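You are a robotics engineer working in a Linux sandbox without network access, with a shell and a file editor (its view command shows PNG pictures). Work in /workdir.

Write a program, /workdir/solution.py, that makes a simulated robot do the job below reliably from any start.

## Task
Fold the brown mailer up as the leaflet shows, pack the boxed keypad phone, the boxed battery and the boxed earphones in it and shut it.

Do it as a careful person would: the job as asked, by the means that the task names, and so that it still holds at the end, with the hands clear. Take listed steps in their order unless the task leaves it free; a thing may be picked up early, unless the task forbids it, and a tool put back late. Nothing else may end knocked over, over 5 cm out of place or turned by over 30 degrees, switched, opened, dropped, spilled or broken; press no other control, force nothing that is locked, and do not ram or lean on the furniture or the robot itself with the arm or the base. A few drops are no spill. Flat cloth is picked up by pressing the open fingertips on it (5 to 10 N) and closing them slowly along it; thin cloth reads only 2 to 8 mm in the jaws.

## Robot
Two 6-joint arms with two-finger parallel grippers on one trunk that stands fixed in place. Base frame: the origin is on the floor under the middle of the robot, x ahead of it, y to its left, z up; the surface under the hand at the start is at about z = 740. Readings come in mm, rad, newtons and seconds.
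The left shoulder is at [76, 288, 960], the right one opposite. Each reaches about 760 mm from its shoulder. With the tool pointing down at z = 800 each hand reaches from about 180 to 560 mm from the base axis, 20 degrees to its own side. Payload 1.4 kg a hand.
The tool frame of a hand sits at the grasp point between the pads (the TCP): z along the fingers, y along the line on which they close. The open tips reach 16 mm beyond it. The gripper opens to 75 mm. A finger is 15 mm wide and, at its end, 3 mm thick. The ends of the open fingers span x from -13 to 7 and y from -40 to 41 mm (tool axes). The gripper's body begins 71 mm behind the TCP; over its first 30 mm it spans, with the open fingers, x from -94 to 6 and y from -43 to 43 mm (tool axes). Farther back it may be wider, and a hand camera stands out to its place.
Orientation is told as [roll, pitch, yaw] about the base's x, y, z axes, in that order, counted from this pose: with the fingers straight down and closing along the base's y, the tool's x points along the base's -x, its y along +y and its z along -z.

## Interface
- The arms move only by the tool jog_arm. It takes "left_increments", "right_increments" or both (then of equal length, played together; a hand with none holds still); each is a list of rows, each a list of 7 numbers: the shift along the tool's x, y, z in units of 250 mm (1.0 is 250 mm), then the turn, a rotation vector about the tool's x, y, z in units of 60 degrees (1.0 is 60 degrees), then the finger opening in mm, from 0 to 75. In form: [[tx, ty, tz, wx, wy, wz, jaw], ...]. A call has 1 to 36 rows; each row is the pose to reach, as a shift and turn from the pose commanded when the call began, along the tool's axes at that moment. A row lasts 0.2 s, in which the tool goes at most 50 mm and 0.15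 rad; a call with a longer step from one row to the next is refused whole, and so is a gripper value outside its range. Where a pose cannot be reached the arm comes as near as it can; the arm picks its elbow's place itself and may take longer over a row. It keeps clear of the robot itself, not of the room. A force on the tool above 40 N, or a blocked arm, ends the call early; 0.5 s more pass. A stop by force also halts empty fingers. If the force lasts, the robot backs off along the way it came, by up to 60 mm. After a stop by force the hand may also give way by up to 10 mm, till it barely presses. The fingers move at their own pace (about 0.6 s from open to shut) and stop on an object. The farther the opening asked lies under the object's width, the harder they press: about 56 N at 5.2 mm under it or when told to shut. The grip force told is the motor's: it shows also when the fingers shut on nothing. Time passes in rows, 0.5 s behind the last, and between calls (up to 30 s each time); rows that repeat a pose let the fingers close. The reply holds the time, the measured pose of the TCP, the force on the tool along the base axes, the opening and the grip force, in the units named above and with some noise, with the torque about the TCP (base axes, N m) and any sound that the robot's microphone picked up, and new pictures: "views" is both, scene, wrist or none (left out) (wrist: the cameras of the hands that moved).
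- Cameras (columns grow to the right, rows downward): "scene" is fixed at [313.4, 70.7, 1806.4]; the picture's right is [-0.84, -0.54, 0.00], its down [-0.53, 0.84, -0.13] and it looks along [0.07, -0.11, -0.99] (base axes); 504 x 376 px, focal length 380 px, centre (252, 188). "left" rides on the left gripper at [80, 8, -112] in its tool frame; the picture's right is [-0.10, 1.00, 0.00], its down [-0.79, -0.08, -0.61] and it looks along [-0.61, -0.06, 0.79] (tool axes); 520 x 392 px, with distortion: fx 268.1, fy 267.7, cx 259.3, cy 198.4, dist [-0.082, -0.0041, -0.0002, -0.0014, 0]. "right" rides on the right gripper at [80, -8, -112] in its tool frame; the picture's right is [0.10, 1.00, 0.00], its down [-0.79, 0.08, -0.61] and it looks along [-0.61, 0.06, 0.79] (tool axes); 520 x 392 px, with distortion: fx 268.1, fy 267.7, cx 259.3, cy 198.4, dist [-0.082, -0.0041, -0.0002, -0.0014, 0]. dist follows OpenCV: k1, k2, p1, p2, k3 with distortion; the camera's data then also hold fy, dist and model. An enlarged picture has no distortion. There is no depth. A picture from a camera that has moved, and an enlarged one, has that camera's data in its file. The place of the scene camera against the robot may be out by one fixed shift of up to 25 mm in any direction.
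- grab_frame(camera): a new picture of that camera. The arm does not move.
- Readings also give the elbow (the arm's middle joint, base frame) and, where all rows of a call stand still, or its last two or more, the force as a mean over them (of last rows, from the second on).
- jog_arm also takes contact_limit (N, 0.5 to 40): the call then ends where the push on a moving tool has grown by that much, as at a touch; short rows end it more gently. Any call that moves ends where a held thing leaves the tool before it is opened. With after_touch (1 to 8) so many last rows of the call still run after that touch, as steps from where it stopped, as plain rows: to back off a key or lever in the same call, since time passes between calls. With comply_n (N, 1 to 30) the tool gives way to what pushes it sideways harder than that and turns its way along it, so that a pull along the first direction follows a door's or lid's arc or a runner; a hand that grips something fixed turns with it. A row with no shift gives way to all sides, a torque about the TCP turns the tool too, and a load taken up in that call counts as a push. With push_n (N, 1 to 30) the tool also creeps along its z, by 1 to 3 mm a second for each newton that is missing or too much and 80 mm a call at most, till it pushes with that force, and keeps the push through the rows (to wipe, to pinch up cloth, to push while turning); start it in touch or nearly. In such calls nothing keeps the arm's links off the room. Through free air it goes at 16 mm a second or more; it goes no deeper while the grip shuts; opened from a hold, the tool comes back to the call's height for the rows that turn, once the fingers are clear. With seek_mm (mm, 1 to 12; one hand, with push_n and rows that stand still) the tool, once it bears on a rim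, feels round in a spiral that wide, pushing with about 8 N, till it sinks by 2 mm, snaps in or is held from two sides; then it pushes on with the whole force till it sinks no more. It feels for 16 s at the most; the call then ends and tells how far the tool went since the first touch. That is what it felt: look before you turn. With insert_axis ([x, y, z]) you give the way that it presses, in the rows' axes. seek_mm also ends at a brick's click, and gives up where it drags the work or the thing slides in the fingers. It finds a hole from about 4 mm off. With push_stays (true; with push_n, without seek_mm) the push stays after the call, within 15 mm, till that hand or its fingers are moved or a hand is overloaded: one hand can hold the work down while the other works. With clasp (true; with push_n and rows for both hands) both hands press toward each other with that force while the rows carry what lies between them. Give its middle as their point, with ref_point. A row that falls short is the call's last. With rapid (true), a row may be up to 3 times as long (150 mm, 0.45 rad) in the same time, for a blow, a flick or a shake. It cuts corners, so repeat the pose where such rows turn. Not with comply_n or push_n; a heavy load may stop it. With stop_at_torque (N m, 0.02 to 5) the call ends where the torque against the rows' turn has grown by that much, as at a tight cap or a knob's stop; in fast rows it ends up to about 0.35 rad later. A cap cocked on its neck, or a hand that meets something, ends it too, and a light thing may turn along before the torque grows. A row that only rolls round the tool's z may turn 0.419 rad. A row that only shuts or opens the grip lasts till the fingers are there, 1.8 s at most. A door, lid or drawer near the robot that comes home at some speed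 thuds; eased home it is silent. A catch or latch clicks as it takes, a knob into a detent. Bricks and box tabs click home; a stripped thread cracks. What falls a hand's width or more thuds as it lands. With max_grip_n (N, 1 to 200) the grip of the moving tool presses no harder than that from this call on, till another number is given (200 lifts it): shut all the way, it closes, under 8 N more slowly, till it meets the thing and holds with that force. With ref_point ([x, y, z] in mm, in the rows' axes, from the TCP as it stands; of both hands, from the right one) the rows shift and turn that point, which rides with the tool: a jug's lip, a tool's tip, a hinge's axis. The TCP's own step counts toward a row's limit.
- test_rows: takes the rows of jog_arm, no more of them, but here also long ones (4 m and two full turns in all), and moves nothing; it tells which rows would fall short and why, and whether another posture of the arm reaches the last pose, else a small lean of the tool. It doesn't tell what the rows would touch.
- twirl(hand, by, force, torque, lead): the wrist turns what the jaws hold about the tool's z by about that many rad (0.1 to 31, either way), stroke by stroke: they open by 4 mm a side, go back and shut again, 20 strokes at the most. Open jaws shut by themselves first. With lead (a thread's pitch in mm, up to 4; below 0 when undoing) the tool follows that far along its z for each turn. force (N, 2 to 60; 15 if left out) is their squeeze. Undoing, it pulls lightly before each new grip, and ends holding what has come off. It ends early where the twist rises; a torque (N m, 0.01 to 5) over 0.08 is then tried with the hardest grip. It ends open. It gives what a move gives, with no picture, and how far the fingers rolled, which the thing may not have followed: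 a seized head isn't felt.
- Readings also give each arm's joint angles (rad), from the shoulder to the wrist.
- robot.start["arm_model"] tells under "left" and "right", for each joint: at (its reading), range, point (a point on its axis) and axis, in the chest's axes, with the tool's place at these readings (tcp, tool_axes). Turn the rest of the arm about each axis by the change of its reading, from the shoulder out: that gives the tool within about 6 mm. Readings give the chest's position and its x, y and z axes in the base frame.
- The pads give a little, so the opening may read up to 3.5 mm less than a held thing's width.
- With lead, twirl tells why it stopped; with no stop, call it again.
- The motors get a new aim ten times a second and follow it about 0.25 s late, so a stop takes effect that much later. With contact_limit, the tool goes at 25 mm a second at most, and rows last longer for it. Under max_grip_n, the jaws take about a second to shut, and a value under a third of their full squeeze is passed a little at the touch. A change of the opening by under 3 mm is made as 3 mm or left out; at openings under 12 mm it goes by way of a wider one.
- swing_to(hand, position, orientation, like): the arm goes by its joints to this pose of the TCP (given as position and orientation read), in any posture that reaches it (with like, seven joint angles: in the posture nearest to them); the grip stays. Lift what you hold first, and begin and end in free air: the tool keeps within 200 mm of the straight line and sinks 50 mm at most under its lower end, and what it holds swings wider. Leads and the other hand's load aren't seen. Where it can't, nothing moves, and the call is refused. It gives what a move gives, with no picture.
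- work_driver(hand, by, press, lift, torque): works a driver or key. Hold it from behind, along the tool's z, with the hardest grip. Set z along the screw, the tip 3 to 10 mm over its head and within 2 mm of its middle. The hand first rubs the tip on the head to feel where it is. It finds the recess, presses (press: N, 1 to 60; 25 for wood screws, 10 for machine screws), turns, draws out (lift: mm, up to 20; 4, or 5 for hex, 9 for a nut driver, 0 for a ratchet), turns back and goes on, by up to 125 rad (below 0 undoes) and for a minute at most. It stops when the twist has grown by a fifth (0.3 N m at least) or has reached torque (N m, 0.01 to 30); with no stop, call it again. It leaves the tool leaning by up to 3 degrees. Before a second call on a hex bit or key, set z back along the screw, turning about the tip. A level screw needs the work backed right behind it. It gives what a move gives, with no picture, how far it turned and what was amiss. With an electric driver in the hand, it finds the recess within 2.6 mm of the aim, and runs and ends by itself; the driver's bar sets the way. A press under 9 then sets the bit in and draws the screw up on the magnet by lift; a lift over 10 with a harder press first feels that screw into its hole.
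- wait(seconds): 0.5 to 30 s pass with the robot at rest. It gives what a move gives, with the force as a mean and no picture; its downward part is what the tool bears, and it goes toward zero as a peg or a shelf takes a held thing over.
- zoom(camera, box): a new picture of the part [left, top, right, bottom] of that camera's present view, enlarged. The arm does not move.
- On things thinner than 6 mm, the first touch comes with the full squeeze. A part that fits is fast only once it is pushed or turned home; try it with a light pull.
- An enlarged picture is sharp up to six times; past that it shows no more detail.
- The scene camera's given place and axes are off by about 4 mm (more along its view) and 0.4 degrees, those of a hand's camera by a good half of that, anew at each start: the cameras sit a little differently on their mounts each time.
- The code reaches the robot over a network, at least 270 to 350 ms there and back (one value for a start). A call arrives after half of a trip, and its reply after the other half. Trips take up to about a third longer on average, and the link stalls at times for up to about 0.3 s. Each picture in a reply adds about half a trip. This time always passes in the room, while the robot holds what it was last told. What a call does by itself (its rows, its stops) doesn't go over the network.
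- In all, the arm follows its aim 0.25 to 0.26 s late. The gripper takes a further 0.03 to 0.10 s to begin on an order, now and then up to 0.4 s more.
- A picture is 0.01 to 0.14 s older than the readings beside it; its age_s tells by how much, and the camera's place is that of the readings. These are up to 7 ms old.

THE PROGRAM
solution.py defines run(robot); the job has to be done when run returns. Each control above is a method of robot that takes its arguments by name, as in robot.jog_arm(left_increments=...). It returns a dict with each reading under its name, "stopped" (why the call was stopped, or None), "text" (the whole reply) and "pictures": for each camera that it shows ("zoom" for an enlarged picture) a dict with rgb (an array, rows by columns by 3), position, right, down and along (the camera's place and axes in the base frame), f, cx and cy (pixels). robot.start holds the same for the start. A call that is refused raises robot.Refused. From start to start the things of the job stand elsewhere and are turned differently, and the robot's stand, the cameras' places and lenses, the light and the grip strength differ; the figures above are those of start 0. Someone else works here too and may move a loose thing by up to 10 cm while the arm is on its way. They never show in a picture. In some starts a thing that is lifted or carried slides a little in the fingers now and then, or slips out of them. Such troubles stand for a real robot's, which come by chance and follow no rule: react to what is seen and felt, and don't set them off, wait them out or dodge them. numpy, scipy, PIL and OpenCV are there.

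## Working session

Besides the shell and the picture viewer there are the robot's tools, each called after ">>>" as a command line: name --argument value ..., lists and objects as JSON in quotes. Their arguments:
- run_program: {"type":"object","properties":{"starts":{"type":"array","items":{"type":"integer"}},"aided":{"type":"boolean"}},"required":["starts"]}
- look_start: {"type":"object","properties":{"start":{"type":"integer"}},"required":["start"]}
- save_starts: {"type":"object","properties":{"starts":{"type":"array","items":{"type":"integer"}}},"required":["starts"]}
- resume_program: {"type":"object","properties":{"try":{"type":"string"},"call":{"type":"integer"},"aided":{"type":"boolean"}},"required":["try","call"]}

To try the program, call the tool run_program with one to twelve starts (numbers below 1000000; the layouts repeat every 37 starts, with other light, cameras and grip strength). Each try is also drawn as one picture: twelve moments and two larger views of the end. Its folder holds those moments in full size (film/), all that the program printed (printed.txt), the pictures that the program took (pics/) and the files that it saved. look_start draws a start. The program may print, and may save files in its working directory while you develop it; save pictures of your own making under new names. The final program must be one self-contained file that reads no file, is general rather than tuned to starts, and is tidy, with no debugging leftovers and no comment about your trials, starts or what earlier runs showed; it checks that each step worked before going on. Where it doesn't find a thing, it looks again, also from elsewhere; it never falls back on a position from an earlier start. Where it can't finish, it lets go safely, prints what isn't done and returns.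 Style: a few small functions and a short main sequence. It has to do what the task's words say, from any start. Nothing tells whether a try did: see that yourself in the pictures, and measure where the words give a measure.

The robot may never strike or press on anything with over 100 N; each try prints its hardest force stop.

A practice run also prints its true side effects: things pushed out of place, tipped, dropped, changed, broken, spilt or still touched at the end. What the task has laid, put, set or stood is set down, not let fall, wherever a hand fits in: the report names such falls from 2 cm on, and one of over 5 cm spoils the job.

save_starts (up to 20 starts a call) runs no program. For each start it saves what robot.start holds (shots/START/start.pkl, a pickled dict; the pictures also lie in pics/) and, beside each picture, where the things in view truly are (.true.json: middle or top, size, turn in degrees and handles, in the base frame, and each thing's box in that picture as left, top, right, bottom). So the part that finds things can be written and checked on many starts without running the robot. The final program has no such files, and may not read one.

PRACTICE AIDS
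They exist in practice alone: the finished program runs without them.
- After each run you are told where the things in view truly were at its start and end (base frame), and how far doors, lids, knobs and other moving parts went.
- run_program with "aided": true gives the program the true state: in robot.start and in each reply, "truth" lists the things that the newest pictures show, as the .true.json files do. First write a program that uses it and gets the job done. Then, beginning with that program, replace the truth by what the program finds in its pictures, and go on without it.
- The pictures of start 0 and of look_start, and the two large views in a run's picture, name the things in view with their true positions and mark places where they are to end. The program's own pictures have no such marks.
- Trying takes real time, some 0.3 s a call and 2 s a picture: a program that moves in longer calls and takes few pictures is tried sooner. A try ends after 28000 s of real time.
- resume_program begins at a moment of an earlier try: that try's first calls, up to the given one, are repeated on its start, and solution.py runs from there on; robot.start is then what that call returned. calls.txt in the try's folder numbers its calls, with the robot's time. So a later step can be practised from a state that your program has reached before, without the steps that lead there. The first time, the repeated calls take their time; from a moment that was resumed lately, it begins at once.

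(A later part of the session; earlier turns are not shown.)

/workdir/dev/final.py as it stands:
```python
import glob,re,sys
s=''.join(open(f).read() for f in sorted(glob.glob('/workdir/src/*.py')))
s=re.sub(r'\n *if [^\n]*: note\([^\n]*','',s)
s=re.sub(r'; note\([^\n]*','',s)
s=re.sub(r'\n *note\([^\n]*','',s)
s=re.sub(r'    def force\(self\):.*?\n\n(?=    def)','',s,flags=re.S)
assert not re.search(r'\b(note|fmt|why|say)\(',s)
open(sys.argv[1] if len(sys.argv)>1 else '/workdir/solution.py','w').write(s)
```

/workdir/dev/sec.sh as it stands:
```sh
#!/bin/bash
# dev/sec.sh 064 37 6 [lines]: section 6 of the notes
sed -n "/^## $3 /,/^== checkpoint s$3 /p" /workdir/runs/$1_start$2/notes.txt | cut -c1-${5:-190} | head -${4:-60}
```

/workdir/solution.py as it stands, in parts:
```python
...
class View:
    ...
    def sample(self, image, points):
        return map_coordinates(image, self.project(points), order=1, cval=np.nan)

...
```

```bash
cd /workdir; for s in 306 203 208; do echo "#### $s"; dev/sec.sh 074 $s 2 200 190 | tail -48; done
```

```text
#### 306
## 2 raising the back wall
34  see 503 (406.9 -11.2) -1.3 /(417 -11) -1 bac=-0.0/None
37  see 503 (401.8 3.1) 1.0 /(412 4) 1 bac=0.0/None
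44  see 200 (402.7 2.6) 0.7 /(413 4) 1 beL=11.1/11.7
48 3 l(108 95 10) F(0.9 -4.5 2.8) w75.0 g0 M(414 4) h0 t0 beL=31.8 bac=6.9
57 pried l(84 91 45) F(-4.9 -4.8 4.8) w75.0 g0 M(415 3) h-1 t0 beL=23.3 bac=64.2
59  see 126 (405.0 1.6) -0.7 /(415 3) -1 bac=25.7/25.9 beL=13.3/14.6
62  see 426 (404.7 2.5) -0.6 /(415 3) -1 bac=25.6/None
68 55 l(142 109 93) F(-0.8 -1.2 1.0) r(-33 25 2) F(1.9 0.2 -14.5) M(416 3) h-1 t0 wL=10.1 beL=14.5 bac=49.3 lid=2.7
71 75 l(102 107 119) F(-3.3 -0.4 0.3) r(-33 25 2) F(2.6 -0.2 -13.2)  bac=67.5 lid=5.7
74 95 l(53 106 127) F(-2.3 0.5 -0.2) r(-33 25 4) F(2.9 -0.2 -11.0)  wL=7.3 bac=90.6
78 122 l(-2 109 111) F(-1.9 -1.2 -2.0) r(-32 25 6) F(4.2 -0.7 -10.2) M(416 3) h-1 t1 wL=9.1 bac=116.3 lid=7.7 feR=1.2 oR=1.3 oL=-5.3 rL=3.7
79 off l(132 181 100) F(1.1 -0.5 -0.1) r(-32 25 2) F(2.1 -0.1 -14.9) M(416 3) h-1 t0 wL=1.5 bac=55.6 oL=0
80  see 144 (404.8 1.0) -1.2 /(416 3) -1 bac=55.4/55.6 beL=10.9/12.9 beR=-1.3/-0.2
85 75 l(97 109 120) F(0.1 -1.0 -0.3) r(-2 203 2) F(0.2 -2.0 -14.2) w66.2 g0 M(416 3) h-1 t1 wL=2.9 lid=0.9 bac=73.8 rL=1.2
88 95 l(56 107 127) F(0.0 -1.3 -0.8) r(-2 203 2) F(0.2 -2.0 -14.2) w66.2 g0 M(416 3) h-1 t0 oR=-0 lid=1.9
92 122 l(-5 108 110) F(-1.3 -0.5 -1.4) r(-2 203 2) F(0.1 -2.0 -14.0) w66.2 g0 M(416 3) h-1 t1 wL=5.4 beL=8.4 oL=-3.4 lid=5.1 iL=1.3
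96 132 l(4 69 72) F(-1.1 -0.7 -2.0) r(-2 203 2) F(0.1 -2.0 -14.1) w66.2 g0 M(416 3) h-1 t0 wL=1.5 beL=3 oL=-1.7 bac=129.7
100 142 l(18 33 41) F(-0.8 -4.0 -8.4) r(-2 203 2) F(0.1 -2.0 -14.1) w66.2 g0  bac=139.7 lid=1.4 beL=-6.9 beR=-7 oL=0
101 iron142 l(20 29 38) F(-2.6 -0.6 -5.7) r(-2 203 2) F(0.1 -2.0 -14.1) w66.2 g0  
102 iron146 l(18 29 36) F(-3.4 -1.0 -9.0) r(-2 203 2) F(0.1 -2.0 -14.1) w66.2 g0  bac=142.4 beL=-12.9 beR=-12.1
103 iron150 l(15 29 33) F(-4.3 -1.2 -12.1) r(-2 203 2) F(0.1 -2.0 -14.1) w66.2 g0  bac=144.9 beL=-19.2 beR=-18.5
104 iron155 l(13 29 30) F(-5.0 -1.7 -16.5) r(-2 203 2) F(0.1 -2.0 -14.1) w66.2 g0  bac=147.8 beL=-25.5 beR=-25.2
105 iron160 l(10 29 25) F(-5.2 -2.6 -21.6) r(-2 203 2) F(0.1 -1.9 -14.0) w66.2 g0  bac=150.7 beL=-34.6 beR=-34.6
106 off l(82 179 128) F(-0.5 0.1 0.0) r(-2 202 3) F(0.1 -1.7 -14.2) w66.4 g0 M(412 4) h0 t0 beR=-17.8 beL=-17.7
108  see 361 (401.9 1.2) -0.1 /(412 4) 0 bac=88.6/None beL=-20.4/-17.7 beR=-20.1/-17.8
   real 481
== checkpoint s2 109 t=250
#### 203
## 2 raising the back wall
41  see 505 (410.9 13.4) -4.0 /(416 14) -4 bac=-0.1/None
44  see 506 (402.0 7.3) 0.7 /(407 8) 1 bac=-0.1/None
51  see 203 (402.9 6.8) 0.6 /(407 8) 0 beL=10.8/11.6
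55 3 l(109 94 8) F(0.5 -3.9 3.3) w75.0 g0 M(409 8) h0 t0 beL=31 bac=5.6
64 pried l(85 91 45) F(-5.0 -4.9 4.5) w75.0 g0 M(410 7) h-1 t0 beL=24 bac=63.8
66  see 150 (405.9 6.4) -0.8 /(410 7) -1 bac=25.7/25.7 beL=13.4/14.5
69  see 449 (405.0 6.7) -0.7 /(410 7) -1 bac=25.3/None
75 55 l(143 109 94) F(-1.4 -1.2 0.9) r(-31 26 3) F(2.0 -0.0 -15.4) M(411 7) h-1 t0 wL=10.4 beL=14.5 bac=49.2 lid=2.8
78 75 l(102 107 121) F(-2.7 -0.6 0.7) r(-31 26 3) F(2.3 -0.3 -13.2)  bac=68 lid=5.7
81 95 l(53 109 126) F(-2.1 0.1 -0.2) r(-32 24 4) F(3.2 -0.4 -11.4)  wL=6.6 bac=90.9
85 122 l(-2 108 111) F(-2.0 -0.8 -1.9) r(-31 25 6) F(3.6 -0.6 -10.0) M(411 7) h-1 t1 wL=9 bac=116.6 lid=8.4 feR=1.3 oR=1.3 oL=-5.4 rL=3.8
86 off l(131 179 103) F(-1.4 0.7 0.4) r(-31 26 4) F(1.9 -0.1 -15.4) M(411 7) h-1 t0 wL=1.5 bac=56 oL=0
87  see 148 (405.7 5.5) -1.4 /(411 7) -1 bac=55.9/56.0 beL=10.7/12.8 beR=-1.3/-0.3
92 75 l(97 107 121) F(-0.9 -0.5 -0.2) r(-5 205 3) F(1.0 -2.9 -16.1) w65.8 g0 M(411 7) h-1 t1 wL=2.7 lid=0.9 bac=74
95 95 l(56 108 125) F(-0.5 -0.1 -0.3) r(-5 205 3) F(1.0 -2.9 -16.1) w65.8 g0 M(411 7) h-1 t0 oR=-0 rL=1.2
99 122 l(-3 107 111) F(-1.3 -0.5 -1.2) r(-5 205 3) F(1.0 -2.9 -16.1) w65.8 g0 M(411 7) h-1 t1 wL=5.4 oR=1.3 oL=-5.6 lid=5 rL=2.6
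103 132 l(1 68 72) F(-0.8 -0.4 -1.7) r(-5 205 3) F(1.0 -2.9 -16.1) w65.8 g0  wL=1.4 beL=3.4 oL=-2.2 bac=130.8 rL=1.6
107 142 l(22 30 40) F(-1.2 -3.2 -7.6) r(-5 205 3) F(1.0 -2.9 -16.0) w65.8 g0 M(411 7) h-1 t0 bac=137 lid=1.3 beL=-4.7 beR=-5.2 oL=0
108 iron142 l(21 29 38) F(-2.9 -0.5 -5.4) r(-5 205 3) F(1.0 -2.9 -16.0) w65.8 g0  bac=138.4
109 iron146 l(19 29 36) F(-3.8 -0.8 -8.7) r(-5 205 3) F(1.0 -2.9 -16.0) w65.8 g0  bac=140.6 beL=-9.3 beR=-8.9
110 iron150 l(16 29 33) F(-4.6 -1.0 -11.6) r(-5 205 3) F(1.0 -2.9 -16.0) w65.8 g0  bac=143.7 beL=-16.2 beR=-15.3
111 iron155 l(14 28 29) F(-5.0 -1.7 -16.0) r(-5 205 3) F(1.0 -2.9 -16.0) w65.8 g0  bac=146.8 beL=-23.1 beR=-22.7
112 iron160 l(10 29 25) F(-5.3 -2.5 -21.3) r(-5 205 3) F(1.0 -2.9 -16.0) w65.8 g0  bac=150 beL=-31.9 beR=-31.8
113 off l(82 181 124) F(0.1 -0.5 -0.2) r(-5 204 3) F(0.9 -2.7 -15.7) w65.8 g0 M(407 8) h0 t0 beR=-15.6 beL=-15.6
#### 208
## 2 raising the back wall
43  see 415 (406.5 -135.0) 15.0 /(416 -134) 16 bac=-0.2/None
46  see 409 (414.3 -121.8) 16.6 /(423 -121) 17 bac=-0.1/None
53  see 180 (426.9 -123.0) 16.6 /(423 -121) 17 beR=9.7/9.8
57 3 r(108 91 11) F(0.7 -3.3 3.2) w74.9 g1 M(423 -121) h17 t0 beR=29.9 bac=7.4
70 pried r(86 90 45) F(-4.3 -3.0 2.5) w74.9 g0 M(424 -121) h18 t0 beR=23.3 bac=52.6
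72  see 75 (393.8 -119.4) 16.6 /(424 -121) 18 bac=13.7/20.3 beR=7.7/14.8
75  see 287 (415.3 -121.9) 17.2 /(424 -121) 18 bac=19.8/None
82 55 l(141 108 92) F(-0.9 -1.1 1.3) r(-35 22 0) F(1.2 0.0 -13.1) M(426 -122) h17 t1 wL=14.7 bac=46.5 lid=4 beR=14.8
85 75 l(103 109 120) F(-1.9 -1.2 1.4) r(-36 21 1) F(2.4 0.5 -12.9) M(426 -122) h17 t2 fro=1.9 bac=64.2 lid=5.5
88 95 l(52 107 127) F(-1.8 -0.8 -0.6) r(-36 22 1) F(4.4 0.3 -12.3) M(425 -122) h17 t0 wL=12.8 bac=90.7
93 122 l(-4 108 110) F(-2.0 -0.8 -1.9) r(-32 21 4) F(3.6 0.2 -9.6) M(428 -120) h19 t1 wL=14.7 bac=114.8 lid=9 oR=-4.8 beR=13.6
94 off l(134 180 101) F(-0.3 0.5 -0.0) r(-32 22 0) F(-0.7 0.1 -9.2) M(427 -120) h19 t0 wL=6.8 oR=0 bac=55.7 rR=1.3
95  see 108 (416.8 -122.3) 18.3 /(427 -120) 19 bac=58.0/55.7 beL=-4.8/None beR=9.6/12.8
100 75 l(94 109 118) F(0.0 -0.5 0.6) r(-1 205 -0) F(0.5 -2.8 -14.6) w66.1 g0  wL=7.7 rR=-0.1 lid=0.9 bac=74
103 95 l(57 109 126) F(-1.1 -0.2 -0.8) r(-1 205 -0) F(0.5 -2.8 -14.6) w66.1 g0  lid=1.9
107 122 l(-3 108 111) F(-1.4 -0.0 -1.2) r(-1 205 -0) F(0.5 -2.8 -14.6) w66.1 g0 M(427 -120) h19 t1 iR=1.9 rR=2.2 oR=-5.3 oL=1.1 lid=4.8
```

```bash
cd /workdir; dev/sec.sh 074 207 2 200 200 | tail -50
```

```text
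## 2 raising the back wall
112  see 494 (405.0 -13.9) 8.9 /(406 -6) 9 bac=-0.1/None
115  see 502 (400.1 -10.9) 3.3 /(401 -4) 4 bac=0.0/None
122  see 198 (400.8 -10.4) 3.3 /(401 -4) 4 beL=6.8/7.4
```

```bash
cd /workdir; dev/sec.sh 074 207 1 200 220 | tail -50; grep -h "TROUBLE" runs/07[13]_start207/notes.txt | cut -c1-220; grep -n "def place_blank" -A48 src/e_job.py
```

```text
## 1 laying it out
23 hover phone (347 301 740) 129 True  
24 grip l(277 -214 11) F(-0.1 -0.8 -1.2)  
30 hover phone (274 278 740) 123 True  
31 grip l(314 -150 13) F(-0.1 -0.2 -1.4) w53.2 g59  
34 down l(340 -244 14) F(0.1 0.1 -2.9) w53.2 g59  
  STOP 45 stopped in row 22 (right hand): the force on the tool passed its limit at 40 N (the readings are fro
45 TROUBLE an arm met something unforeseen @lay_out:1679 place_blank:890 stroke:849 drag:839 move:715 l(205 -27 5) F(0.0 0.0 0.0) r(-129 -32 1) F(0.0 -0.0 0.0) M(393 -50) h45 t0 
69 hover battery (595 -221 740) 33 True  
70 grip r(26 258 11) F(0.5 0.8 -0.7) w43.6 g58 M(394 -50) h45 t0 
73 down r(2 289 10) F(0.2 0.7 -1.3) w43.4 g58 M(391 -49) h44 t0 
  STOP 83 stopped in row 17 (right hand): the force on the tool passed its limit at 40 N (the readings are fro
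83 TROUBLE an arm met something unforeseen @lay_out:1679 place_blank:890 stroke:849 drag:839 move:715 l(-48 135 8) F(0.0 0.0 0.0) r(-85 188 2) F(0.0 -0.0 0.0) M(412 -11) h20 t0 
   real 412
== checkpoint s1 111 t=0
42 TROUBLE an arm met something unforeseen @lay_out:1639 place_blank:884 stroke:846 drag:836 move:713 l(18 145 7) F(0.0 0.0 0.0) r(-87 167 2) F(0.0 -0.0 0.0) M(397 -33) h31 t0 
89 TROUBLE can't multiply sequence by non-int of type 'numpy.bool' @raise_wall:1138 push_back:1075 l(-2 108 110) F(-1.9 -1.2 -1.8) r(-31 23 6) F(3.9 -0.3 -10.4)  
120 TROUBLE can't multiply sequence by non-int of type 'numpy.bool' @raise_wall:1138 push_back:1075 l(22 30 39) F(-1.4 -3.0 -7.5) r(-3 203 3) F(0.5 -2.3 -14.6) w65.2 g0  
147 TROUBLE can't multiply sequence by non-int of type 'numpy.bool' @raise_wall:1138 push_back:1075 l(20 35 42) F(-1.3 -2.7 -7.2) r(-5 203 2) F(0.4 -2.3 -14.8) w65.8 g0  
175 TROUBLE can't multiply sequence by non-int of type 'numpy.bool' @raise_wall:1138 push_back:1075 l(24 27 39) F(-1.6 -2.4 -6.4) r(-3 203 3) F(0.5 -2.3 -14.7) w65.6 g0  
206 TROUBLE can't multiply sequence by non-int of type 'numpy.bool' @raise_wall:1138 push_back:1075 l(23 28 39) F(-1.7 -2.8 -6.6) r(-4 203 2) F(0.6 -2.3 -14.5) w65.8 g0  
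198:def place_blank(job, goal):
199-    for _ in range(10):
200-        find_again(job)
201-        if not astray(job.box, goal, 2):
202-            return
203-        stroke(job, goal)
204-    raise Failed("the mailer does not slide to the work place")
```

```bash
cd /workdir; sed -n 1,197p src/e_job.py; grep -H "STOP\|TROUBLE" runs/07[01]_start*/notes.txt | cut -c1-230 | head -40; grep -H "Trouble" runs/072_start*/printed.txt | head -20
```

```text
# ---------------------------------------------------------------- the work place

class Job:
    """The robot's arms and sight, and the mailer."""

    def __init__(self, robot):
        self.robot, self.arms = robot, Arms(robot)
        self.scene = View(robot.start["pictures"]["scene"])
        self.box = Mailer(*find_blank(self.scene))
        self.sight = Sight(self.arms, self.box)
        self.goods = goods()
        self.find_table(self.scene)

    def find_table(self, view):
        """Find the table, and on it the places for the flat blank, for pushing up the back and the front wall, and for the rest."""
        self.sight.adopt(self.sight.gather(), view)
        table = self.table = Table(view)
        x = next((x for x in range(400, 320, -5) if table.from_leaflet(table.site(x, 2).room(OUTLINE)).min() > 0), 320)
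        self.flat, self.middle, self.far = table.site(x, 2), table.site(max(x, 368), 2), table.site(462, 0, 315, 100)
        self.near, self.roomy = table.site(422, 0, 0), table.site(422, 0, 425)

    def move(self, ways, step=40, steady=False, **options):
        for side in ways:
            self.arms[side].extra = self.arms[side].extra * steady
        if not self.arms.move(ways, step, **options):
            raise Failed("an arm met something unforeseen")

    def follow(self, ways, firm, step=9, most=12, slack=4):
        """Move in short steps; the `firm` hands make up for their lag, with up to `most` N, and stop where they cannot.
        True if they have arrived."""
        arms = self.arms
        last = {side: replace(arms[side].aim, force=arms[side].aim.force - arms[side].extra) for side in ways}
        for n in range(max(map(len, ways.values()))):
            goal = {side: way[min(n, len(way) - 1)] for side, way in ways.items()}
            parts = max(gap((last[side].place(aim.tip), last[side].R), (aim.point, aim.R), step, 0.25) for side, aim in goal.items())
            for share in np.arange(1, parts + 1) / parts:
                aims = {side: last[side].toward(aim, share) for side, aim in goal.items()}
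                for _ in range(4):
                    pushes = {side: [replace(aim, force=aim.force + arms[side].extra)] for side, aim in aims.items()}
                    self.move(pushes, step / 2, steady=True)
                    lag = {side: aims[side].point - arms[side].tip() for side in firm}
                    for side in firm:
                        force = arms[side].aim.force + 0.8 * arms[side].force_for(lag[side])
                        arms[side].extra = force * min(1, most / np.linalg.norm(force)) - aims[side].force
                    if max(map(np.linalg.norm, lag.values())) < slack:
                        break
                behind = max(map(np.linalg.norm, lag.values()))
                if behind > 32:
                    raise Failed("a finger is caught")
                if behind > 4 * slack:
                    return False
            last = goal
        return behind < 1.5 * slack

    def views(self, ways):
        """Move the hands and take their cameras' pictures once they are at rest."""
        self.move({side: way + way[-1:] * 2 for side, way in ways.items()}, views="wrist")
        return [View(self.arms.reply["pictures"][NAME[side]], self.arms[side]) for side in ways]

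    def measure(self, ways, folds, least=40):
        """Find the mailer, and the angles of these creases within their ranges, from the ends of the ways.
        At `least` so many points of its edges have to be seen."""
        views, believed = self.views(ways), self.sight.gather()
        if self.sight.search(views, folds) < least:
            self.sight.adopt(believed)
            raise Failed("the mailer is not where it was")

    def overview(self, middle, radius):
        """An enlarged view by the scene camera of the room around a point."""
        self.sight.adopt(self.sight.gather(), self.scene)
        rows, columns = self.scene.project(middle + radius * np.r_[np.eye(3)[:2], -np.eye(3)[:2]])
        height, width = self.scene.brown.shape
        half = np.hypot(rows[0] - rows[2], columns[0] - columns[2]) / 2 * np.array([width / height, 1])
        centre = np.array([columns.mean(), rows.mean()])
        box = np.clip([centre - half, centre + half], 0, [width, height]).ravel()
        view = View(self.robot.zoom(camera="scene", box=[int(edge) for edge in box])["pictures"]["zoom"])
        self.sight.adopt(self.sight.gather(), view)
        return view


def parked(side, height=160):
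    return Aim(np.array([270, 330.0 * side, TABLE + height]), yaw(0) * [-1, 1, -1], 0)


LOOKOUTS = [((-60, 170, 120), (0, -15), 0), ((70, 140, 80), (10, -55), 10), ((30, 110, 80), (0, -68), 0),
            ((-50, 130, 150), (20, -10), 20), ((20, 130, 90), (40, -10), -90), ((40, 120, 90), (30, 0), 0)]


def calibrate(job):
    """Learn the arms' errors by viewing the flat blank in many postures.
    The first view can mislead the filter, so each is tried as the first."""
    def learn(first):
        box.place[0], box.place[1], box.heading = found
        job.sight = Sight(job.arms, box)
        job.sight.fit(overall)
        return np.array([[job.sight.fit(view) for view in pair] for pair in views[first:] + views[:first]])
    box, around = job.box, job.table.site(400, 2)
    job.move({side: [parked(side, 200)] for side in NAME})
    overall = job.overview(box.place, 340)
    found = find_blank(overall)
    views = [job.views({side: [around.aim(side, *lookout)] for side in NAME}) for lookout in LOOKOUTS]
    views.append(job.views({side: [parked(side, 200)] for side in NAME}))
    seen = learn(max(range(len(views)), key=lambda first: learn(first).sum())); note('seen %s' % seen.T.tolist())
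    if np.median(seen, 0).min() > 70 and job.sight.fit(job.overview(box.place, 340), 4) > 0.6 * job.sight.fit(overall, 4):
        return True
    job.sight = Sight(job.arms, box)
    job.sight.adopt(job.sight.gather())
    raise Failed("the mailer is not where it was")


PIVOT = np.array([50.0, 0, 0])                               # middle of the least circle around the blank
SPOTS = np.array([(x, y, 0) for x in range(-105, 290, 20) for y in range(-210, 211, 20)
                  if (PATTERN[y + 286:y + 315, x + 286:x + 315] >= 0).mean() > 0.93])


def between(start, goal, share):
    """The blank on its way from one place to another."""
    heading = start.heading + share * ((goal.heading - start.heading + 180) % 360 - 180)
    a, b = start.room(PIVOT), goal.room(PIVOT)
    return Mailer(*(a + share * (b - a) - yaw(heading) @ PIVOT)[:2], heading)


def pins(job, stages, farthest):
    """Two spots far apart on the blank that the left and the right hand can follow through the stages."""
    paths = np.array([box.room(SPOTS) for box in stages])
    ease = {}
    for side in NAME:
        reach = np.linalg.norm(paths[..., :2] - [60, 300 * side], axis=2)
        ease[side] = np.min([reach - 240, farthest - reach, paths[..., 0] - 255, job.table.inside(paths) - 15], axis=(0, 1))
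    apart = np.linalg.norm(SPOTS[:, None] - SPOTS, axis=2)
    aside = (paths[:, :, None, 1] - paths[:, None, :, 1]).min(0) - 180
    ease = np.minimum(np.minimum(ease[LEFT][:, None], ease[RIGHT]), aside)
    score = np.where(ease > 0, np.minimum(apart, 330) + np.minimum(ease, 30), 0)
    left, right = np.unravel_index(score.argmax(), score.shape)
    return {LEFT: SPOTS[left], RIGHT: SPOTS[right]} if score.max() > 190 else None


def drag(job, stages, spots, twist=-60, press=8.5):
    """Two fingertips press on spots of the flat card and take it through the stages."""
    box, ways = job.box, {}
    for side, spot in spots.items():
        path = np.array([stage.room(np.array(spot)) for stage in stages]) + 4 * UP
        pulls = [(press * 0.42 + 0.2) * unit(step) for step in np.gradient(path, axis=0) + 1e-6]
        tool = Mailer(0, 0, 0).aim(side, (0, 0, 0), (10, -15), twist).R
        down = [(path[0] + 50 * UP, 0 * UP), (path[0] + 10 * UP, 0 * UP), (path[0], -UP), (path[0], -press * UP)]
        along = [(point, pull - press * UP) for point, pull in zip(path, pulls)]
        up = [(path[-1], -press * UP), (path[-1], -press * UP), (path[-1] + 5 * UP, 0 * UP), (path[-1] + 50 * UP, 0 * UP)]
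        ways[side] = [Aim(point, tool, 0, TIP, force) for point, force in down + along + up]
    job.move({side: way[:2] for side, way in ways.items()})
    job.move({side: way[2:] for side, way in ways.items()}, 14)
    box.place, box.heading = stages[-1].place, stages[-1].heading


def stroke(job, goal):
    """Drag the blank as far toward the goal as the hands can follow it in one go, if possible without stretching."""
    for farthest, share in product((500, 560, 610), (1, 0.7, 0.5, 0.35, 0.25, 0.15)):
        stages = [between(job.box, goal, part) for part in np.linspace(0, share, 9)]
        spots = pins(job, stages, farthest) if abs(stages[-1].heading - job.box.heading) < 70 else None
        if spots:
            return drag(job, stages, spots)
    raise Failed("the mailer lies out of reach")


def find_again(job):
    """Find the mailer anew, with the hands out of the way; if need be, with its end walls at any angle."""
    box = job.box
    job.move({side: [parked(side)] for side in NAME})
    view, believed = job.overview(box.place, 380), job.sight.gather()
    if max(box.angle.values()) < 8:
        box.place[0], box.place[1], box.heading = find_blank(view)
        job.sight.unsettle(POSE, [5, 5, 2])
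        if job.sight.fit(view) >= 60:
            return
    for folds in ({LID: (-10, 92)} if box.angle[LID] > 25 else {}, {BACK: (0, 105), FRONT: (0, 105)}):
        job.sight.adopt(believed.copy())
        seen = job.sight.search([view], folds, (40, 40, 20, 12, 6, 3)); note('found %d' % seen)
        if seen >= 60:
            return
    job.sight.adopt(believed)
    raise Failed("the mailer is not to be found")


def astray(box, goal, slack=1.0):
    return np.linalg.norm(goal.place - box.place) > 15 * slack or abs((goal.heading - box.heading + 180) % 360 - 180) > 5 * slack


def nudge(job, goal):
    """Slide the mailer, which lies nearly right, by its side flaps or as near to them as the table reaches."""
    def spot(side):
        spots = [np.array([-25, y * side, 0]) for y in range(190, 29, -20)]
        return max(spots, key=lambda spot: min(job.table.inside(job.box.room(spot)), job.table.inside(goal.room(spot)), 15))
    over = 1 + min(0.2, 8 / np.linalg.norm(goal.place - job.box.place))
    drag(job, [between(job.box, goal, share) for share in np.linspace(0, over, 5)], {side: spot(side) for side in NAME}, -80)


runs/070_start102/notes.txt:  STOP 30 stopped in row 26 (left hand): the force on the tool passed its limit at 40 N (the readings are from
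runs/070_start102/notes.txt:30 TROUBLE an arm met something unforeseen @lay_out:1623 place_blank:884 stroke:846 drag:836 move:713 l(135 -53 4) F(0.0 0.0 0.0) r(-165 -23 5) F(0.0 -0.0 0.0) M(434 10) h29 t0 
runs/070_start102/notes.txt:  STOP 198 stopped in row 10 (left hand): the force on the tool passed its limit at 40 N (the readings are from
runs/070_start102/notes.txt:198 TROUBLE an arm met something unforeseen @raise_wall:1108 push_front:1080 move:713 l(-123 161 6) F(0.0 0.0 0.0) r(23 26 23) F(0.0 -0.0 0.0)  feL=8.7 fro=26.9
runs/070_start102/notes.txt:  STOP 211 stopped in row 9 (left hand): the force on the tool passed its limit at 40 N (the readings are from 
runs/070_start102/notes.txt:211 TROUBLE an arm met something unforeseen @raise_wall:1108 push_front:1080 move:713 l(-128 170 2) F(0.0 0.0 0.0) r(27 37 36) F(0.0 -0.0 0.0)  
runs/070_start102/notes.txt:  STOP 224 stopped in row 11 (left hand): the force on the tool passed its limit at 40 N (the readings are from
runs/070_start102/notes.txt:224 TROUBLE an arm met something unforeseen @raise_wall:1108 push_front:1080 move:713 l(-123 158 3) F(0.0 0.0 0.0) r(30 26 23) F(0.0 -0.0 0.0)  
runs/070_start102/notes.txt:  STOP 237 stopped in row 10 (left hand): the force on the tool passed its limit at 40 N (the readings are from
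runs/070_start102/notes.txt:237 TROUBLE an arm met something unforeseen @raise_wall:1108 push_front:1080 move:713 l(-127 164 3) F(0.0 0.0 0.0) r(31 27 29) F(0.0 -0.0 0.0)  
runs/070_start102/notes.txt:  STOP 250 stopped in row 11 (left hand): the force on the tool passed its limit at 40 N (the readings are from
runs/070_start102/notes.txt:250 TROUBLE an arm met something unforeseen @raise_wall:1108 push_front:1080 move:713 l(-126 159 3) F(0.0 0.0 0.0) r(30 28 26) F(0.0 -0.0 0.0)  
runs/070_start102/notes.txt:  STOP 263 stopped in row 11 (left hand): the force on the tool passed its limit at 40 N (the readings are from
runs/070_start102/notes.txt:263 TROUBLE an arm met something unforeseen @raise_wall:1108 push_front:1080 move:713 l(-129 157 3) F(0.0 0.0 0.0) r(31 24 25) F(0.0 -0.0 0.0)  
runs/070_start102/notes.txt:  STOP 276 stopped in row 11 (left hand): the force on the tool passed its limit at 40 N (the readings are from
runs/070_start102/notes.txt:276 TROUBLE an arm met something unforeseen @raise_wall:1108 push_front:1080 move:713 l(-125 158 3) F(0.0 0.0 0.0) r(29 26 27) F(0.0 -0.0 0.0)  
runs/070_start104/notes.txt:  STOP 406 stopped in row 5 (left hand): the held thing left the tool; the commanded pose is now the measured o
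runs/070_start104/notes.txt:  STOP 415 stopped in row 11 (left hand): the held thing left the tool; the commanded pose is now the measured 
runs/070_start104/notes.txt:  STOP 485 stopped in row 1 (right hand): the held thing left the tool; the commanded pose is now the measured 
runs/070_start106/notes.txt:  STOP 424 stopped in row 6 (left hand): the held thing left the tool; the commanded pose is now the measured o
runs/070_start106/notes.txt:  STOP 431 stopped in row 1 (left hand): the held thing left the tool; the commanded pose is now the measured o
runs/070_start106/notes.txt:  STOP 498 stopped in row 5 (right hand): the held thing left the tool; the commanded pose is now the measured 
runs/070_start109/notes.txt:  STOP 356 stopped in row 5 (left hand): the held thing left the tool; the commanded pose is now the measured o
runs/070_start109/notes.txt:  STOP 365 stopped in row 11 (left hand): the held thing left the tool; the commanded pose is now the measured 
runs/070_start109/notes.txt:  STOP 426 stopped in row 5 (right hand): the held thing left the tool; the commanded pose is now the measured 
runs/070_start110/notes.txt:  STOP 372 stopped in row 11 (left hand): the held thing left the tool; the commanded pose is now the measured 
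runs/070_start110/notes.txt:  STOP 436 stopped in row 2 (right hand): the held thing left the tool; the commanded pose is now the measured 
runs/070_start110/notes.txt:  STOP 442 stopped in row 5 (right hand): the held thing left the tool; the commanded pose is now the measured 
runs/070_start60/notes.txt:  STOP 276 stopped in row 13 (left hand): the arm was blocked; the commanded pose is now the measured one
runs/070_start60/notes.txt:276 TROUBLE an arm met something unforeseen @raise_wall:1094 survey:971 measure:749 views:743 move:713 l(-85 182 151) F(0.0 0.0 0.0) r(-40 193 132) F(0.0 -0.0 0.0)  
runs/070_start60/notes.txt:286 TROUBLE the mailer is not to be found @find_again:863 l(-389 275 156) F(-0.4 0.0 3.2) r(-144 337 162) F(0.1 0.2 -1.8)  
runs/070_start60/notes.txt:296 TROUBLE the mailer is not to be found @find_again:863 l(-389 275 157) F(-0.5 -0.3 2.8) r(-143 338 163) F(-0.1 0.1 -2.5)  
runs/070_start60/notes.txt:306 TROUBLE the mailer is not to be found @find_again:863 l(-390 275 156) F(-0.5 -0.4 3.4) r(-143 338 162) F(-0.1 0.2 -2.4)  
runs/070_start60/notes.txt:316 TROUBLE the mailer is not to be found @find_again:863 l(-390 275 156) F(-0.4 -0.3 3.4) r(-143 338 162) F(-0.1 0.1 -1.6)  
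runs/070_start60/notes.txt:326 TROUBLE the mailer is not to be found @find_again:863 l(-361 300 157) F(-0.4 -0.3 2.8) r(-151 327 161) F(-0.1 0.0 -1.1)  
runs/070_start64/notes.txt:  STOP 24 stopped in row 6 (right hand): the held thing left the tool; the commanded pose is now the measured 
runs/070_start64/notes.txt:155 TROUBLE the mailer is not where it was @raise_wall:1108 push_back:1063 measure:752 l(-29 188 170) F(-0.1 0.8 1.2) r(-2 187 3) F(0.6 -2.5 -15.5) w66.2 g0 M(427 -116) h11 t0 beR=-18.4 beL=-18.4 bac=130
runs/070_start64/notes.txt:  STOP 344 stopped in row 5 (left hand): the arm was blocked; the commanded pose is now the measured one
runs/070_start64/notes.txt:344 TROUBLE an arm met something unforeseen @raise_wall:1094 survey:971 measure:749 views:743 move:713 l(-147 155 147) F(0.0 0.0 0.0) r(-18 176 118) F(0.0 -0.0 0.0) M(555 -85) h-28 t0 fro=55.3
runs/070_start64/notes.txt:  STOP 355 stopped in row 8 (left hand): the arm was blocked; the commanded pose is now the measured one
runs/072_start305/printed.txt:Trouble: an arm met something unforeseen
runs/072_start305/printed.txt:Trouble: an arm met something unforeseen
runs/072_start305/printed.txt:Trouble: the side flap does not come off the table
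runs/072_start306/printed.txt:Trouble: a finger is caught
runs/072_start306/printed.txt:Trouble: an arm met something unforeseen
runs/072_start306/printed.txt:Trouble: an arm met something unforeseen
runs/072_start306/printed.txt:Trouble: an arm met something unforeseen
runs/072_start306/printed.txt:Trouble: an arm met something unforeseen
runs/072_start306/printed.txt:Trouble: an arm met something unforeseen
runs/072_start306/printed.txt:Trouble: an arm met something unforeseen
runs/072_start306/printed.txt:Trouble: an arm met something unforeseen
runs/072_start306/printed.txt:Trouble: an arm met something unforeseen
runs/072_start308/printed.txt:Trouble: an arm met something unforeseen
runs/072_start310/printed.txt:Trouble: the mailer is not where it was
runs/072_start310/printed.txt:Trouble: the mailer is not to be found
runs/072_start310/printed.txt:Trouble: the mailer is not to be found
runs/072_start310/printed.txt:Trouble: the mailer is not to be found
runs/072_start310/printed.txt:Trouble: the mailer is not to be found
runs/072_start310/printed.txt:Trouble: the mailer is not to be found
runs/072_start310/printed.txt:Trouble: the mailer is not to be found
```

```bash
cd /workdir; cat src/b_arm.py
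```

```text
# ---------------------------------------------------------------- moving the arms

TIP = (1.0, 0.0, 16.0)                                       # between the fingertips, tool axes
CORNERS = np.array([(80, 0, -121), (-80, 32, -72), (-80, -32, -72), (-44, 0, -166)])     # camera, body and wrist of a hand


@dataclass
class Aim:
    """The tool's point `tip` is at `point` and presses there with `force` and `torque`."""
    point: np.ndarray
    R: np.ndarray
    jaw: float
    tip: tuple = TIP
    force: np.ndarray = (0.0, 0.0, 0.0)
    torque: np.ndarray = (0.0, 0.0, 0.0)

    def place(self, tip):
        return self.point + self.R @ np.subtract(tip, self.tip)

    def toward(self, other, share):
        start = self.place(other.tip)
        return replace(other, point=start + share * (other.point - start),
                       R=rot(share * rotvec(other.R @ self.R.T)) @ self.R,
                       force=self.force + share * np.subtract(other.force, self.force),
                       torque=self.torque + share * np.subtract(other.torque, self.torque))


def from_trunk(points):
    """How far points of the room stay from the robot's stand."""
    x, y, z = points.T
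    return np.linalg.norm(np.maximum([x - 163, abs(y) - 440, z - 875], 0), axis=0)


def within_reach(side, aim):
    """The aim, its fingers tipped away from the shoulder as far as the arm needs to reach it."""
    axis = unit(np.cross(aim.R[:, 2], aim.point - [60, 300 * side, 960]))
    for tilt in np.radians(range(0, 25, 2)):
        tipped = replace(aim, R=rot(tilt * axis) @ aim.R)
        if inverse(side, tipped.place((0, 0, 0)), tipped.R)[1] > 0.07:
            return tipped
    return aim


class Arm:
    """One arm. `error` holds its joints' offsets (6), a shift (3) and its camera's seat (6)."""

    def __init__(self, side, reply):
        self.side, self.name, self.error = side, NAME[side], np.zeros(15)
        self.aim, self.extra = None, np.zeros(3)
        self.read(reply, True)

    def read(self, reply, halted=False):
        R = Rotation.from_euler("xyz", reply[self.name + "_orientation"]).as_matrix() * [-1, 1, -1]
        pose = np.array(reply[self.name + "_position"], float), R
        self.q = inverse(self.side, *pose)[0]
        self.width, self.squeeze = reply[self.name + "_grip_width"], reply[self.name + "_grip_force"]
        if halted:
            self.command, self.aim = pose, self.here()

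    def pose(self):
        p, R, _, _ = forward(self.side, self.q + self.error[:6])
        return p + self.error[6:9], R

    def here(self):
        p, R = self.pose()
        return Aim(p + R @ TIP, R, self.aim.jaw if self.aim else 75)

    def tip(self):
        p, R = self.pose()
        return p + R @ self.aim.tip

    def force(self):
        """What the tip presses with, from how far the soft joints lag their command."""
        p, R, points, hinges = forward(self.side, self.q + self.error[:6])
        weight = 1 / np.array([350, 600, 600, 80, 60, 60])
        levers = np.cross(hinges, p + R @ self.aim.tip - points)
        torque = STIFFNESS * (inverse(self.side, *self.command)[0] - self.q)
        return np.linalg.lstsq(levers * weight[:, None], torque * weight, rcond=None)[0]

    def force_for(self, shift):
        """The force that would shift the tip by this much."""
        p, R, points, hinges = forward(self.side, self.q + self.error[:6])
        levers = np.cross(hinges, p + R @ self.aim.tip - points)
        return np.linalg.solve(levers.T / STIFFNESS @ levers, shift)

    def joints_for(self, aim):
        """The joint command under which the soft arm settles at the aim, tipped as far as it must be to clear the stand."""
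        aim = within_reach(self.side, replace(aim, point=aim.point - self.error[6:9]))
        for _ in range(16):
            q, _ = inverse(self.side, aim.place((0, 0, 0)), aim.R)
            p, R, points, hinges = forward(self.side, q)
            load = np.cross(hinges, p + R @ aim.tip - points) @ aim.force + hinges @ aim.torque
            q = np.clip(q - self.error[:6] + load / STIFFNESS, LOW + 0.01, HIGH - 0.01)
            p, R, _, _ = forward(self.side, q)
            if from_trunk(p + CORNERS @ R.T).min() > 34:
                break
            aim = replace(aim, R=rot(np.radians([0, 1, 0])) @ aim.R)
        return q


def gap(a, b, shift, turn):
    """How many steps of the given sizes lie between two poses."""
    return int(np.ceil(max(np.linalg.norm(a[0] - b[0]) / shift, np.linalg.norm(rotvec(a[1] @ b[1].T)) / turn, 1)))


class Arms:
    def __init__(self, robot):
        self.robot, self.reply, self.clicks = robot, robot.start, 0
        self.arm = {side: Arm(side, robot.start) for side in NAME}

    def __getitem__(self, side):
        return self.arm[side]

    def rows(self, ways, step):
        """Tool pose, jaw width and number of the aim ahead, row by row; the hands reach their n-th aims together."""
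        rows = {side: [(*self[side].command, 0, 0)] for side in ways}
        for n in range(max(map(len, ways.values()))):
            legs = {side: (self[side].aim, way[min(n, len(way) - 1)]) for side, way in ways.items()}
            parts = max(max(gap((a.place(b.tip), a.R), (b.point, b.R), step, 0.125),
                            int(np.ceil(np.linalg.norm(np.subtract(a.force, b.force)) / 2.5))) for a, b in legs.values())
            for share in np.arange(1, parts + 1) / parts:
                ends = {side: forward(side, self[side].joints_for(a.toward(b, share)))[:2] for side, (a, b) in legs.items()}
                count = max(gap(rows[side][-1], ends[side], 48, 0.145) for side in ways)
                for side, (p, R) in ends.items():
                    p0, R0, _, _ = rows[side][-1]
                    rows[side] += [(p0 + (p - p0) * k, rot(rotvec(R @ R0.T) * k) @ R0, legs[side][1].jaw, n)
                                   for k in np.arange(1, count + 1) / count]
            for side in ways:
                self[side].aim = legs[side][1]
        return {side: path[1:] for side, path in rows.items()}

    def move(self, ways, step=40, views="none", carrying=False, **options):
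        """Move the hands through lists of aims, `step` mm a row. False if the move was stopped.
        Card that yields between the fingers is no reason to stop, unless something is being carried."""
        rows = self.rows(ways, step)
        lead = next(iter(rows.values()))
        for first in range(0, len(lead), 36):
            increments = {}
            for side, path in rows.items():
                p0, R0 = self[side].command
                increments[NAME[side] + "_increments"] = [np.r_[R0.T @ (p - p0) / 250, rotvec(R0.T @ R) / np.radians(60), jaw].tolist()
                                                          for p, R, jaw, _ in path[first:first + 36]]
            self.reply = self.robot.jog_arm(views=views if first + 36 >= len(lead) else "none", **increments, **options)
            for side, path in rows.items():
                self[side].command = path[:first + 36][-1][:2]
            stopped, short = self.reply["stopped"], "out of reach" in self.reply["text"]
            self.clicks += str(self.reply.get("heard")).count("click")
            aims = {side: [self[side].aim] for side in NAME}
            for side in NAME:
                self[side].read(self.reply, stopped or short and side in ways)
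            yielded = re.search(r"row (\d+).*left the tool", stopped or "")
            if yielded and not carrying:
                n = lead[min(first + int(yielded[1]), len(lead)) - 1][3]
                holding = {side: way for side, way in aims.items() if side not in ways}
                return ((not holding or self.move(holding, step)) and
                        self.move({side: way[min(n, len(way) - 1):] for side, way in ways.items()}, step, views, **options))
            if stopped or short:
                return False
        return True
```

```bash
cd /workdir; python dev/final.py; python -m py_compile solution.py && echo compiled; awk 'length>140' solution.py | wc -l; wc -l solution.py; grep -n "note(\|say(\|open(\|pickle\|truth" solution.py | head; diff dev/solution_072.py solution.py; for d in runs/072_start*; do echo $d $(stat -c %y $d/printed.txt | cut -c12-19) $(ls -tr $d/pics | head -1 | xargs -I{} stat -c %y $d/pics/{} | cut -c12-19) $(tail -1 $d/calls.txt); done; nproc
```

```text
compiled
0
1730 solution.py
846c846
<     """Find the mailer anew, with the hands out of the way."""
---
>     """Find the mailer anew, with the hands out of the way; if need be, with its end walls at any angle."""
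849c849
<     view = job.overview(box.place, 380)
---
>     view, believed = job.overview(box.place, 380), job.sight.gather()
853,857c853,861
<         seen = job.sight.fit(view)
<     else:
<         seen = job.sight.search([view], {LID: (-10, 92)} if box.angle[LID] > 25 else {}, (40, 40, 20, 12, 6, 3))
<     if seen < 60:
<         raise Failed("the mailer is not to be found")
---
>         if job.sight.fit(view) >= 60:
>             return
>     for folds in ({LID: (-10, 92)} if box.angle[LID] > 25 else {}, {BACK: (0, 105), FRONT: (0, 105)}):
>         job.sight.adopt(believed.copy())
>         seen = job.sight.search([view], folds, (40, 40, 20, 12, 6, 3))
>         if seen >= 60:
>             return
>     job.sight.adopt(believed)
>     raise Failed("the mailer is not to be found")
919a924,930
> def station(job, side, *posture):
>     """An aim in free air beside the mailer, kept clear of the robot's chest."""
>     aim = job.box.aim(side, *posture)
>     aim.point[0] = max(aim.point[0], 315)
>     return aim
> 
> 
922c933
<     return job.box.aim(side, (-20, 200, 140), (10, -45))
---
>     return station(job, side, (-20, 200, 140), (10, -45))
927c938
<     return job.box.aim(side, (-50, 200, 140), (0, -45))
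---
>     return station(job, side, (-50, 200, 140), (0, -45))
932c943
<     return job.box.aim(side, (-50, 150, 260), (20, -15))
---
>     return station(job, side, (-50, 150, 260), (20, -15))
1031c1042,1043
<     (142, 114, 30, -3, -8, -24, -70, 5), (155, 114, 30, -3, -8, -24, -70, 10), (170, 114, 30, -3, -8, -24, -70, 17)]
---
>     (142, 114, 30, -3, -8, -24, -70, 5)]
> IRONING = [(142, 2.6, 6), (146, 3.5, 9), (150, 4.2, 12), (155, 4.8, 16), (160, 5.2, 21.5)]      # angle, push forward and down
1035,1036c1047,1048
<     """Bend the back wall forward by the lid's wing and let it spring back. Once it stands half way,
<     the other hand holds a side flap instead of the floor, and the finger slides down onto the wall and irons it."""
---
>     """Bend the back wall forward by the lid's wing and let it spring back. Once it stands half way, the other hand holds
>     a side flap instead of the floor, and the finger slides down onto the wall and irons it, steeply, so that nothing slides."""
1038c1050,1051
<     peak, after = (170, 85) if rest > 52 else (122, 62)
---
>     ironing = rest > 52
>     peak, after = (142, 85) if ironing else (122, 62)
1047c1060
<         return (hold(job, RIGHT, (0, 190), (11, -34), -72, (1, -3, -17), 66) if peak > 130 else
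---
>         return (hold(job, RIGHT, (0, 204), (11, -35), -72, (1, -3, -17), 66) if ironing else
1054c1067,1069
<     angles = [angle for angle in angles[-2::-1] if angle > after] + [after]
---
>     for angle, forward, down in IRONING if ironing else ():
>         job.move({LEFT: [replace(finger(angle), force=yaw(job.box.heading) @ [-forward, -0.12 * down, -down])] * 3}, 8)
>     angles = [angle for angle in angles[::-1] if angle > after] + [after]
1057,1058c1072,1076
<     job.measure({LEFT: [job.box.aim(LEFT, (40, 210, 150), (10, -45), 10), job.box.aim(LEFT, (-30, 190, 170), (20, -35), 25)]},
<                 {BACK: (15, 110), **ear_ranges(job, BACK)})
---
>     job.box.angle[BACK], folds = after, {BACK: (15, 110), **ear_ranges(job, BACK)}
>     if ironing:
>         job.move({RIGHT: shifted(job, RIGHT, job.arms[RIGHT].aim, (0, 0, 3), (0, 10, 40))})
>         return survey(job, folds)
>     job.measure({LEFT: [job.box.aim(LEFT, (40, 210, 150), (10, -45), 10), job.box.aim(LEFT, (-30, 190, 170), (20, -35), 25)]}, folds)
1086a1105
>     job.box.angle[FRONT] = 85
runs/072_start300 08:17:09 00:00:00 670 1337.6 s jog_arm
runs/072_start301 08:17:18 00:00:00 651 1328.3 s jog_arm
runs/072_start302 08:19:02 00:00:00 690 1423.9 s jog_arm
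runs/072_start303 08:16:45 00:00:00 692 1376.7 s jog_arm
runs/072_start304 08:11:04 00:00:00 630 1266.3 s jog_arm
runs/072_start305 08:24:03 00:00:00 757 1589.3 s jog_arm
runs/072_start306 07:35:11 00:00:00 207 417.4 s jog_arm
runs/072_start307 08:19:54 00:00:00 739 1460.8 s jog_arm
runs/072_start308 08:11:00 00:00:00 632 1255.7 s jog_arm
runs/072_start309 08:13:27 00:00:00 654 1297.7 s jog_arm
runs/072_start310 07:35:20 00:00:00 188 400.9 s jog_arm
runs/072_start311 08:14:20 00:00:00 663 1354.0 s jog_arm
2
```

```bash
cd /workdir; cp solution.py dev/solution_075.py; rm -rf dev/src_075; cp -r src dev/src_075; python -c "
import random
r=random.SystemRandom()
layouts=r.sample(range(37),10)
print(layouts,[l+37*r.randrange(20,200) for l in layouts])"
```

```text
[30, 9, 25, 29, 6, 14, 35, 27, 4, 15] [2287, 5300, 5871, 5431, 4742, 2456, 1367, 4837, 6257, 6712]
```

```bash
cd /workdir; for d in runs/0[67]*_start{23,25,27,60,62,64,208,210}; do [ -d $d ] && echo "$d $(tail -1 $d/calls.txt) | $(grep -h '^##' $d/notes.txt 2>/dev/null | tail -1) | $(tail -1 $d/printed.txt | cut -c1-80)"; done; cat dev/sec.sh; grep -n "class Table" -A75 src/d_see.py
```

```text
runs/068_start23 304 600.6 s jog_arm | ## 2 raising the back wall | FAILED raising the back wall 304
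runs/068_start25 263 654.0 s jog_arm | ## 2 raising the back wall | FAILED raising the back wall 263
runs/068_start27 170 408.7 s jog_arm | ## 2 raising the back wall | FAILED raising the back wall 170
runs/069_start60 503 1020.8 s jog_arm | ## 2 raising the back wall | FAILED raising the back wall 503
runs/070_start60 334 625.0 s jog_arm | ## 3 raising the front wall | FAILED raising the front wall 334
runs/069_start62 566 1179.3 s jog_arm | ## 2 raising the back wall | FAILED raising the back wall 566
runs/070_start62 389 829.1 s jog_arm | ## 2 raising the back wall | FAILED raising the back wall 389
runs/069_start64 443 916.0 s jog_arm | ## 3 raising the front wall | FAILED raising the front wall 443
runs/070_start64 396 827.0 s jog_arm | ## 3 raising the front wall | FAILED raising the front wall 396
runs/071_start208 204 438.4 s jog_arm | ## 2 raising the back wall | FAILED raising the back wall 204
runs/073_start208 221 483.3 s jog_arm | ## 2 raising the back wall | aborted
runs/074_start208 107 258.4 s jog_arm | ## 2 raising the back wall | aborted
runs/071_start210 809 1499.2 s jog_arm | ## 4 folding the left ears | FAILED folding the left ears 809
runs/073_start210 215 448.4 s jog_arm | ## 2 raising the back wall | aborted
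#!/bin/bash
# dev/sec.sh 064 37 6 [lines]: section 6 of the notes
sed -n "/^## $3 /,/^== checkpoint s$3 /p" /workdir/runs/$1_start$2/notes.txt | cut -c1-${5:-190} | head -${4:-60}
182:class Table:
183-    """The table top and the foot of the leaflet on its far half: rectangles of known size, laid over a view."""
184-    HALF = np.array([375, 500])
185-
186-    def __init__(self, view):
187-        def foot(x, y):
188-            return np.where((abs(x - 20) < 20) & (abs(y) < 210), 1, -1 * ((abs(x + 5) < 25) & (abs(y) < 240)))
189-        warm, green, light = (view.sample(tint, CELLS) for tint in view.tints())
190-        bare = (warm < 0.15) & (light > -0.7)
191-        self.heading, self.middle = match(bare - 0.1 * (warm >= 0.15), range(-90, 90),
192-                                          lambda x, y: (abs(x) < self.HALF[0]) & (abs(y) < self.HALF[1]))
193-        far_half = (abs((CELLS - self.middle) @ yaw(self.heading) - [130, 0, 0]) < [130, 290, 1]).all(-1)
194-        self.leaflet = match(1.0 * papery(warm, green, light) - bare * (warm < 0.12),
195-                             self.heading + np.arange(-30, 31, 2), foot, far_half)
196-
197-    def margins(self, points):
198-        """How far points lie from the long edges and from the ends."""
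199-        return self.HALF - abs((points - self.middle) @ yaw(self.heading))[..., :2]
200-
201-    def from_leaflet(self, points):
202-        heading, place = self.leaflet
203-        return (abs((points - place) @ yaw(heading) - [96, 0, 0])[..., :2] - [96, 210]).max(-1)
204-
205-    def inside(self, points):
206-        """How far points lie from the nearest edge and from the leaflet; below zero beyond them."""
207-        return np.minimum(self.margins(points).min(-1), self.from_leaflet(points))
208-
209-    def site(self, x, heading=0, room=440, skew=28):
210-        """A place for the mailer x mm ahead of the robot, moved off the nearer end and onto the table as far as need be.
211-        On a table that stands askew it is also shifted and turned from the end, to leave an arm the room it needs."""
212-        place, (inward, along, _) = np.array([x, np.clip(0.4 * self.middle[1], -10, 20), TABLE]), yaw(self.heading).T
213-        lack, way = max(75 + skew * inward[1] ** 2 - self.margins(place)[0], 0), inward * [1, 2.5, 0]
214-        place += lack * way / (way @ inward)
215-        cramped = max(room - self.margins(place)[1], 0) * along[0]
216-        return Mailer(*(place - 0.45 * cramped * along)[:2], heading + 0.24 * cramped)
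217-
218-
219-@dataclass
220-class Good:
221-    """A boxed good, the test of its colour, and where it was last seen."""
222-    name: str
223-    size: tuple
224-    coloured: callable
225-    place: np.ndarray = None
226-    heading: float = 0.0
227-
228-    def spot(self, view, table, height=0, slack=14):
229-        """Look for the good in a view, lying at a height over the table. True if a patch has its colour and size."""
230-        mask, found = np.uint8(self.coloured(*view.tints())), []
231-        joined = [cv2.morphologyEx(mask, cv2.MORPH_CLOSE, np.ones((size, size))) for size in (5, 15, 45)]
232-        for contour in chain(*(cv2.findContours(patches, cv2.RETR_EXTERNAL, cv2.CHAIN_APPROX_SIMPLE)[0] for patches in joined)):
233-            hull = cv2.convexHull(contour)
234-            if cv2.contourArea(hull) < 100:
235-                continue
236-            foot, top = (cv2.convexHull(view.ground(hull, height + up)) for up in (0, self.size[2]))
237-            area, shared = cv2.intersectConvexConvex(foot, top)
238-            if area > 500:
239-                (x, y), sides, heading = cv2.minAreaRect(shared)
240-                misfit = abs(np.sort(sides)[::-1] - self.size[:2]).max() + 40 * (1 - area / np.prod(sides))
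241-                if table.inside(np.array([x, y, 0])) > -10:
242-                    found.append((misfit, x, y, heading + 90 * (sides[0] < sides[1])))
243-        misfit, x, y, heading = min(found, default=(np.inf, 0, 0, 0))
244-        if misfit < slack:
245-            self.place, self.heading = np.array([x, y, TABLE + height]), heading
246-        return misfit < slack
247-
248-
249-def goods():
250-    return [Good("phone", (124, 54, 19), papery),
251-            Good("battery", (68, 44, 16), lambda warm, green, light: warm + 0.35 * np.minimum(light + 0.3, 0) > 0.92),
252-            Good("earphones", (72, 46, 17), lambda warm, green, light: (green < -0.17) & (warm < 0.4))]
253-
254-
255-def carries(fold, panel):
256-    """Whether a panel moves when a crease is folded."""
257-    while panel[0] != "floor" and panel != fold:
```

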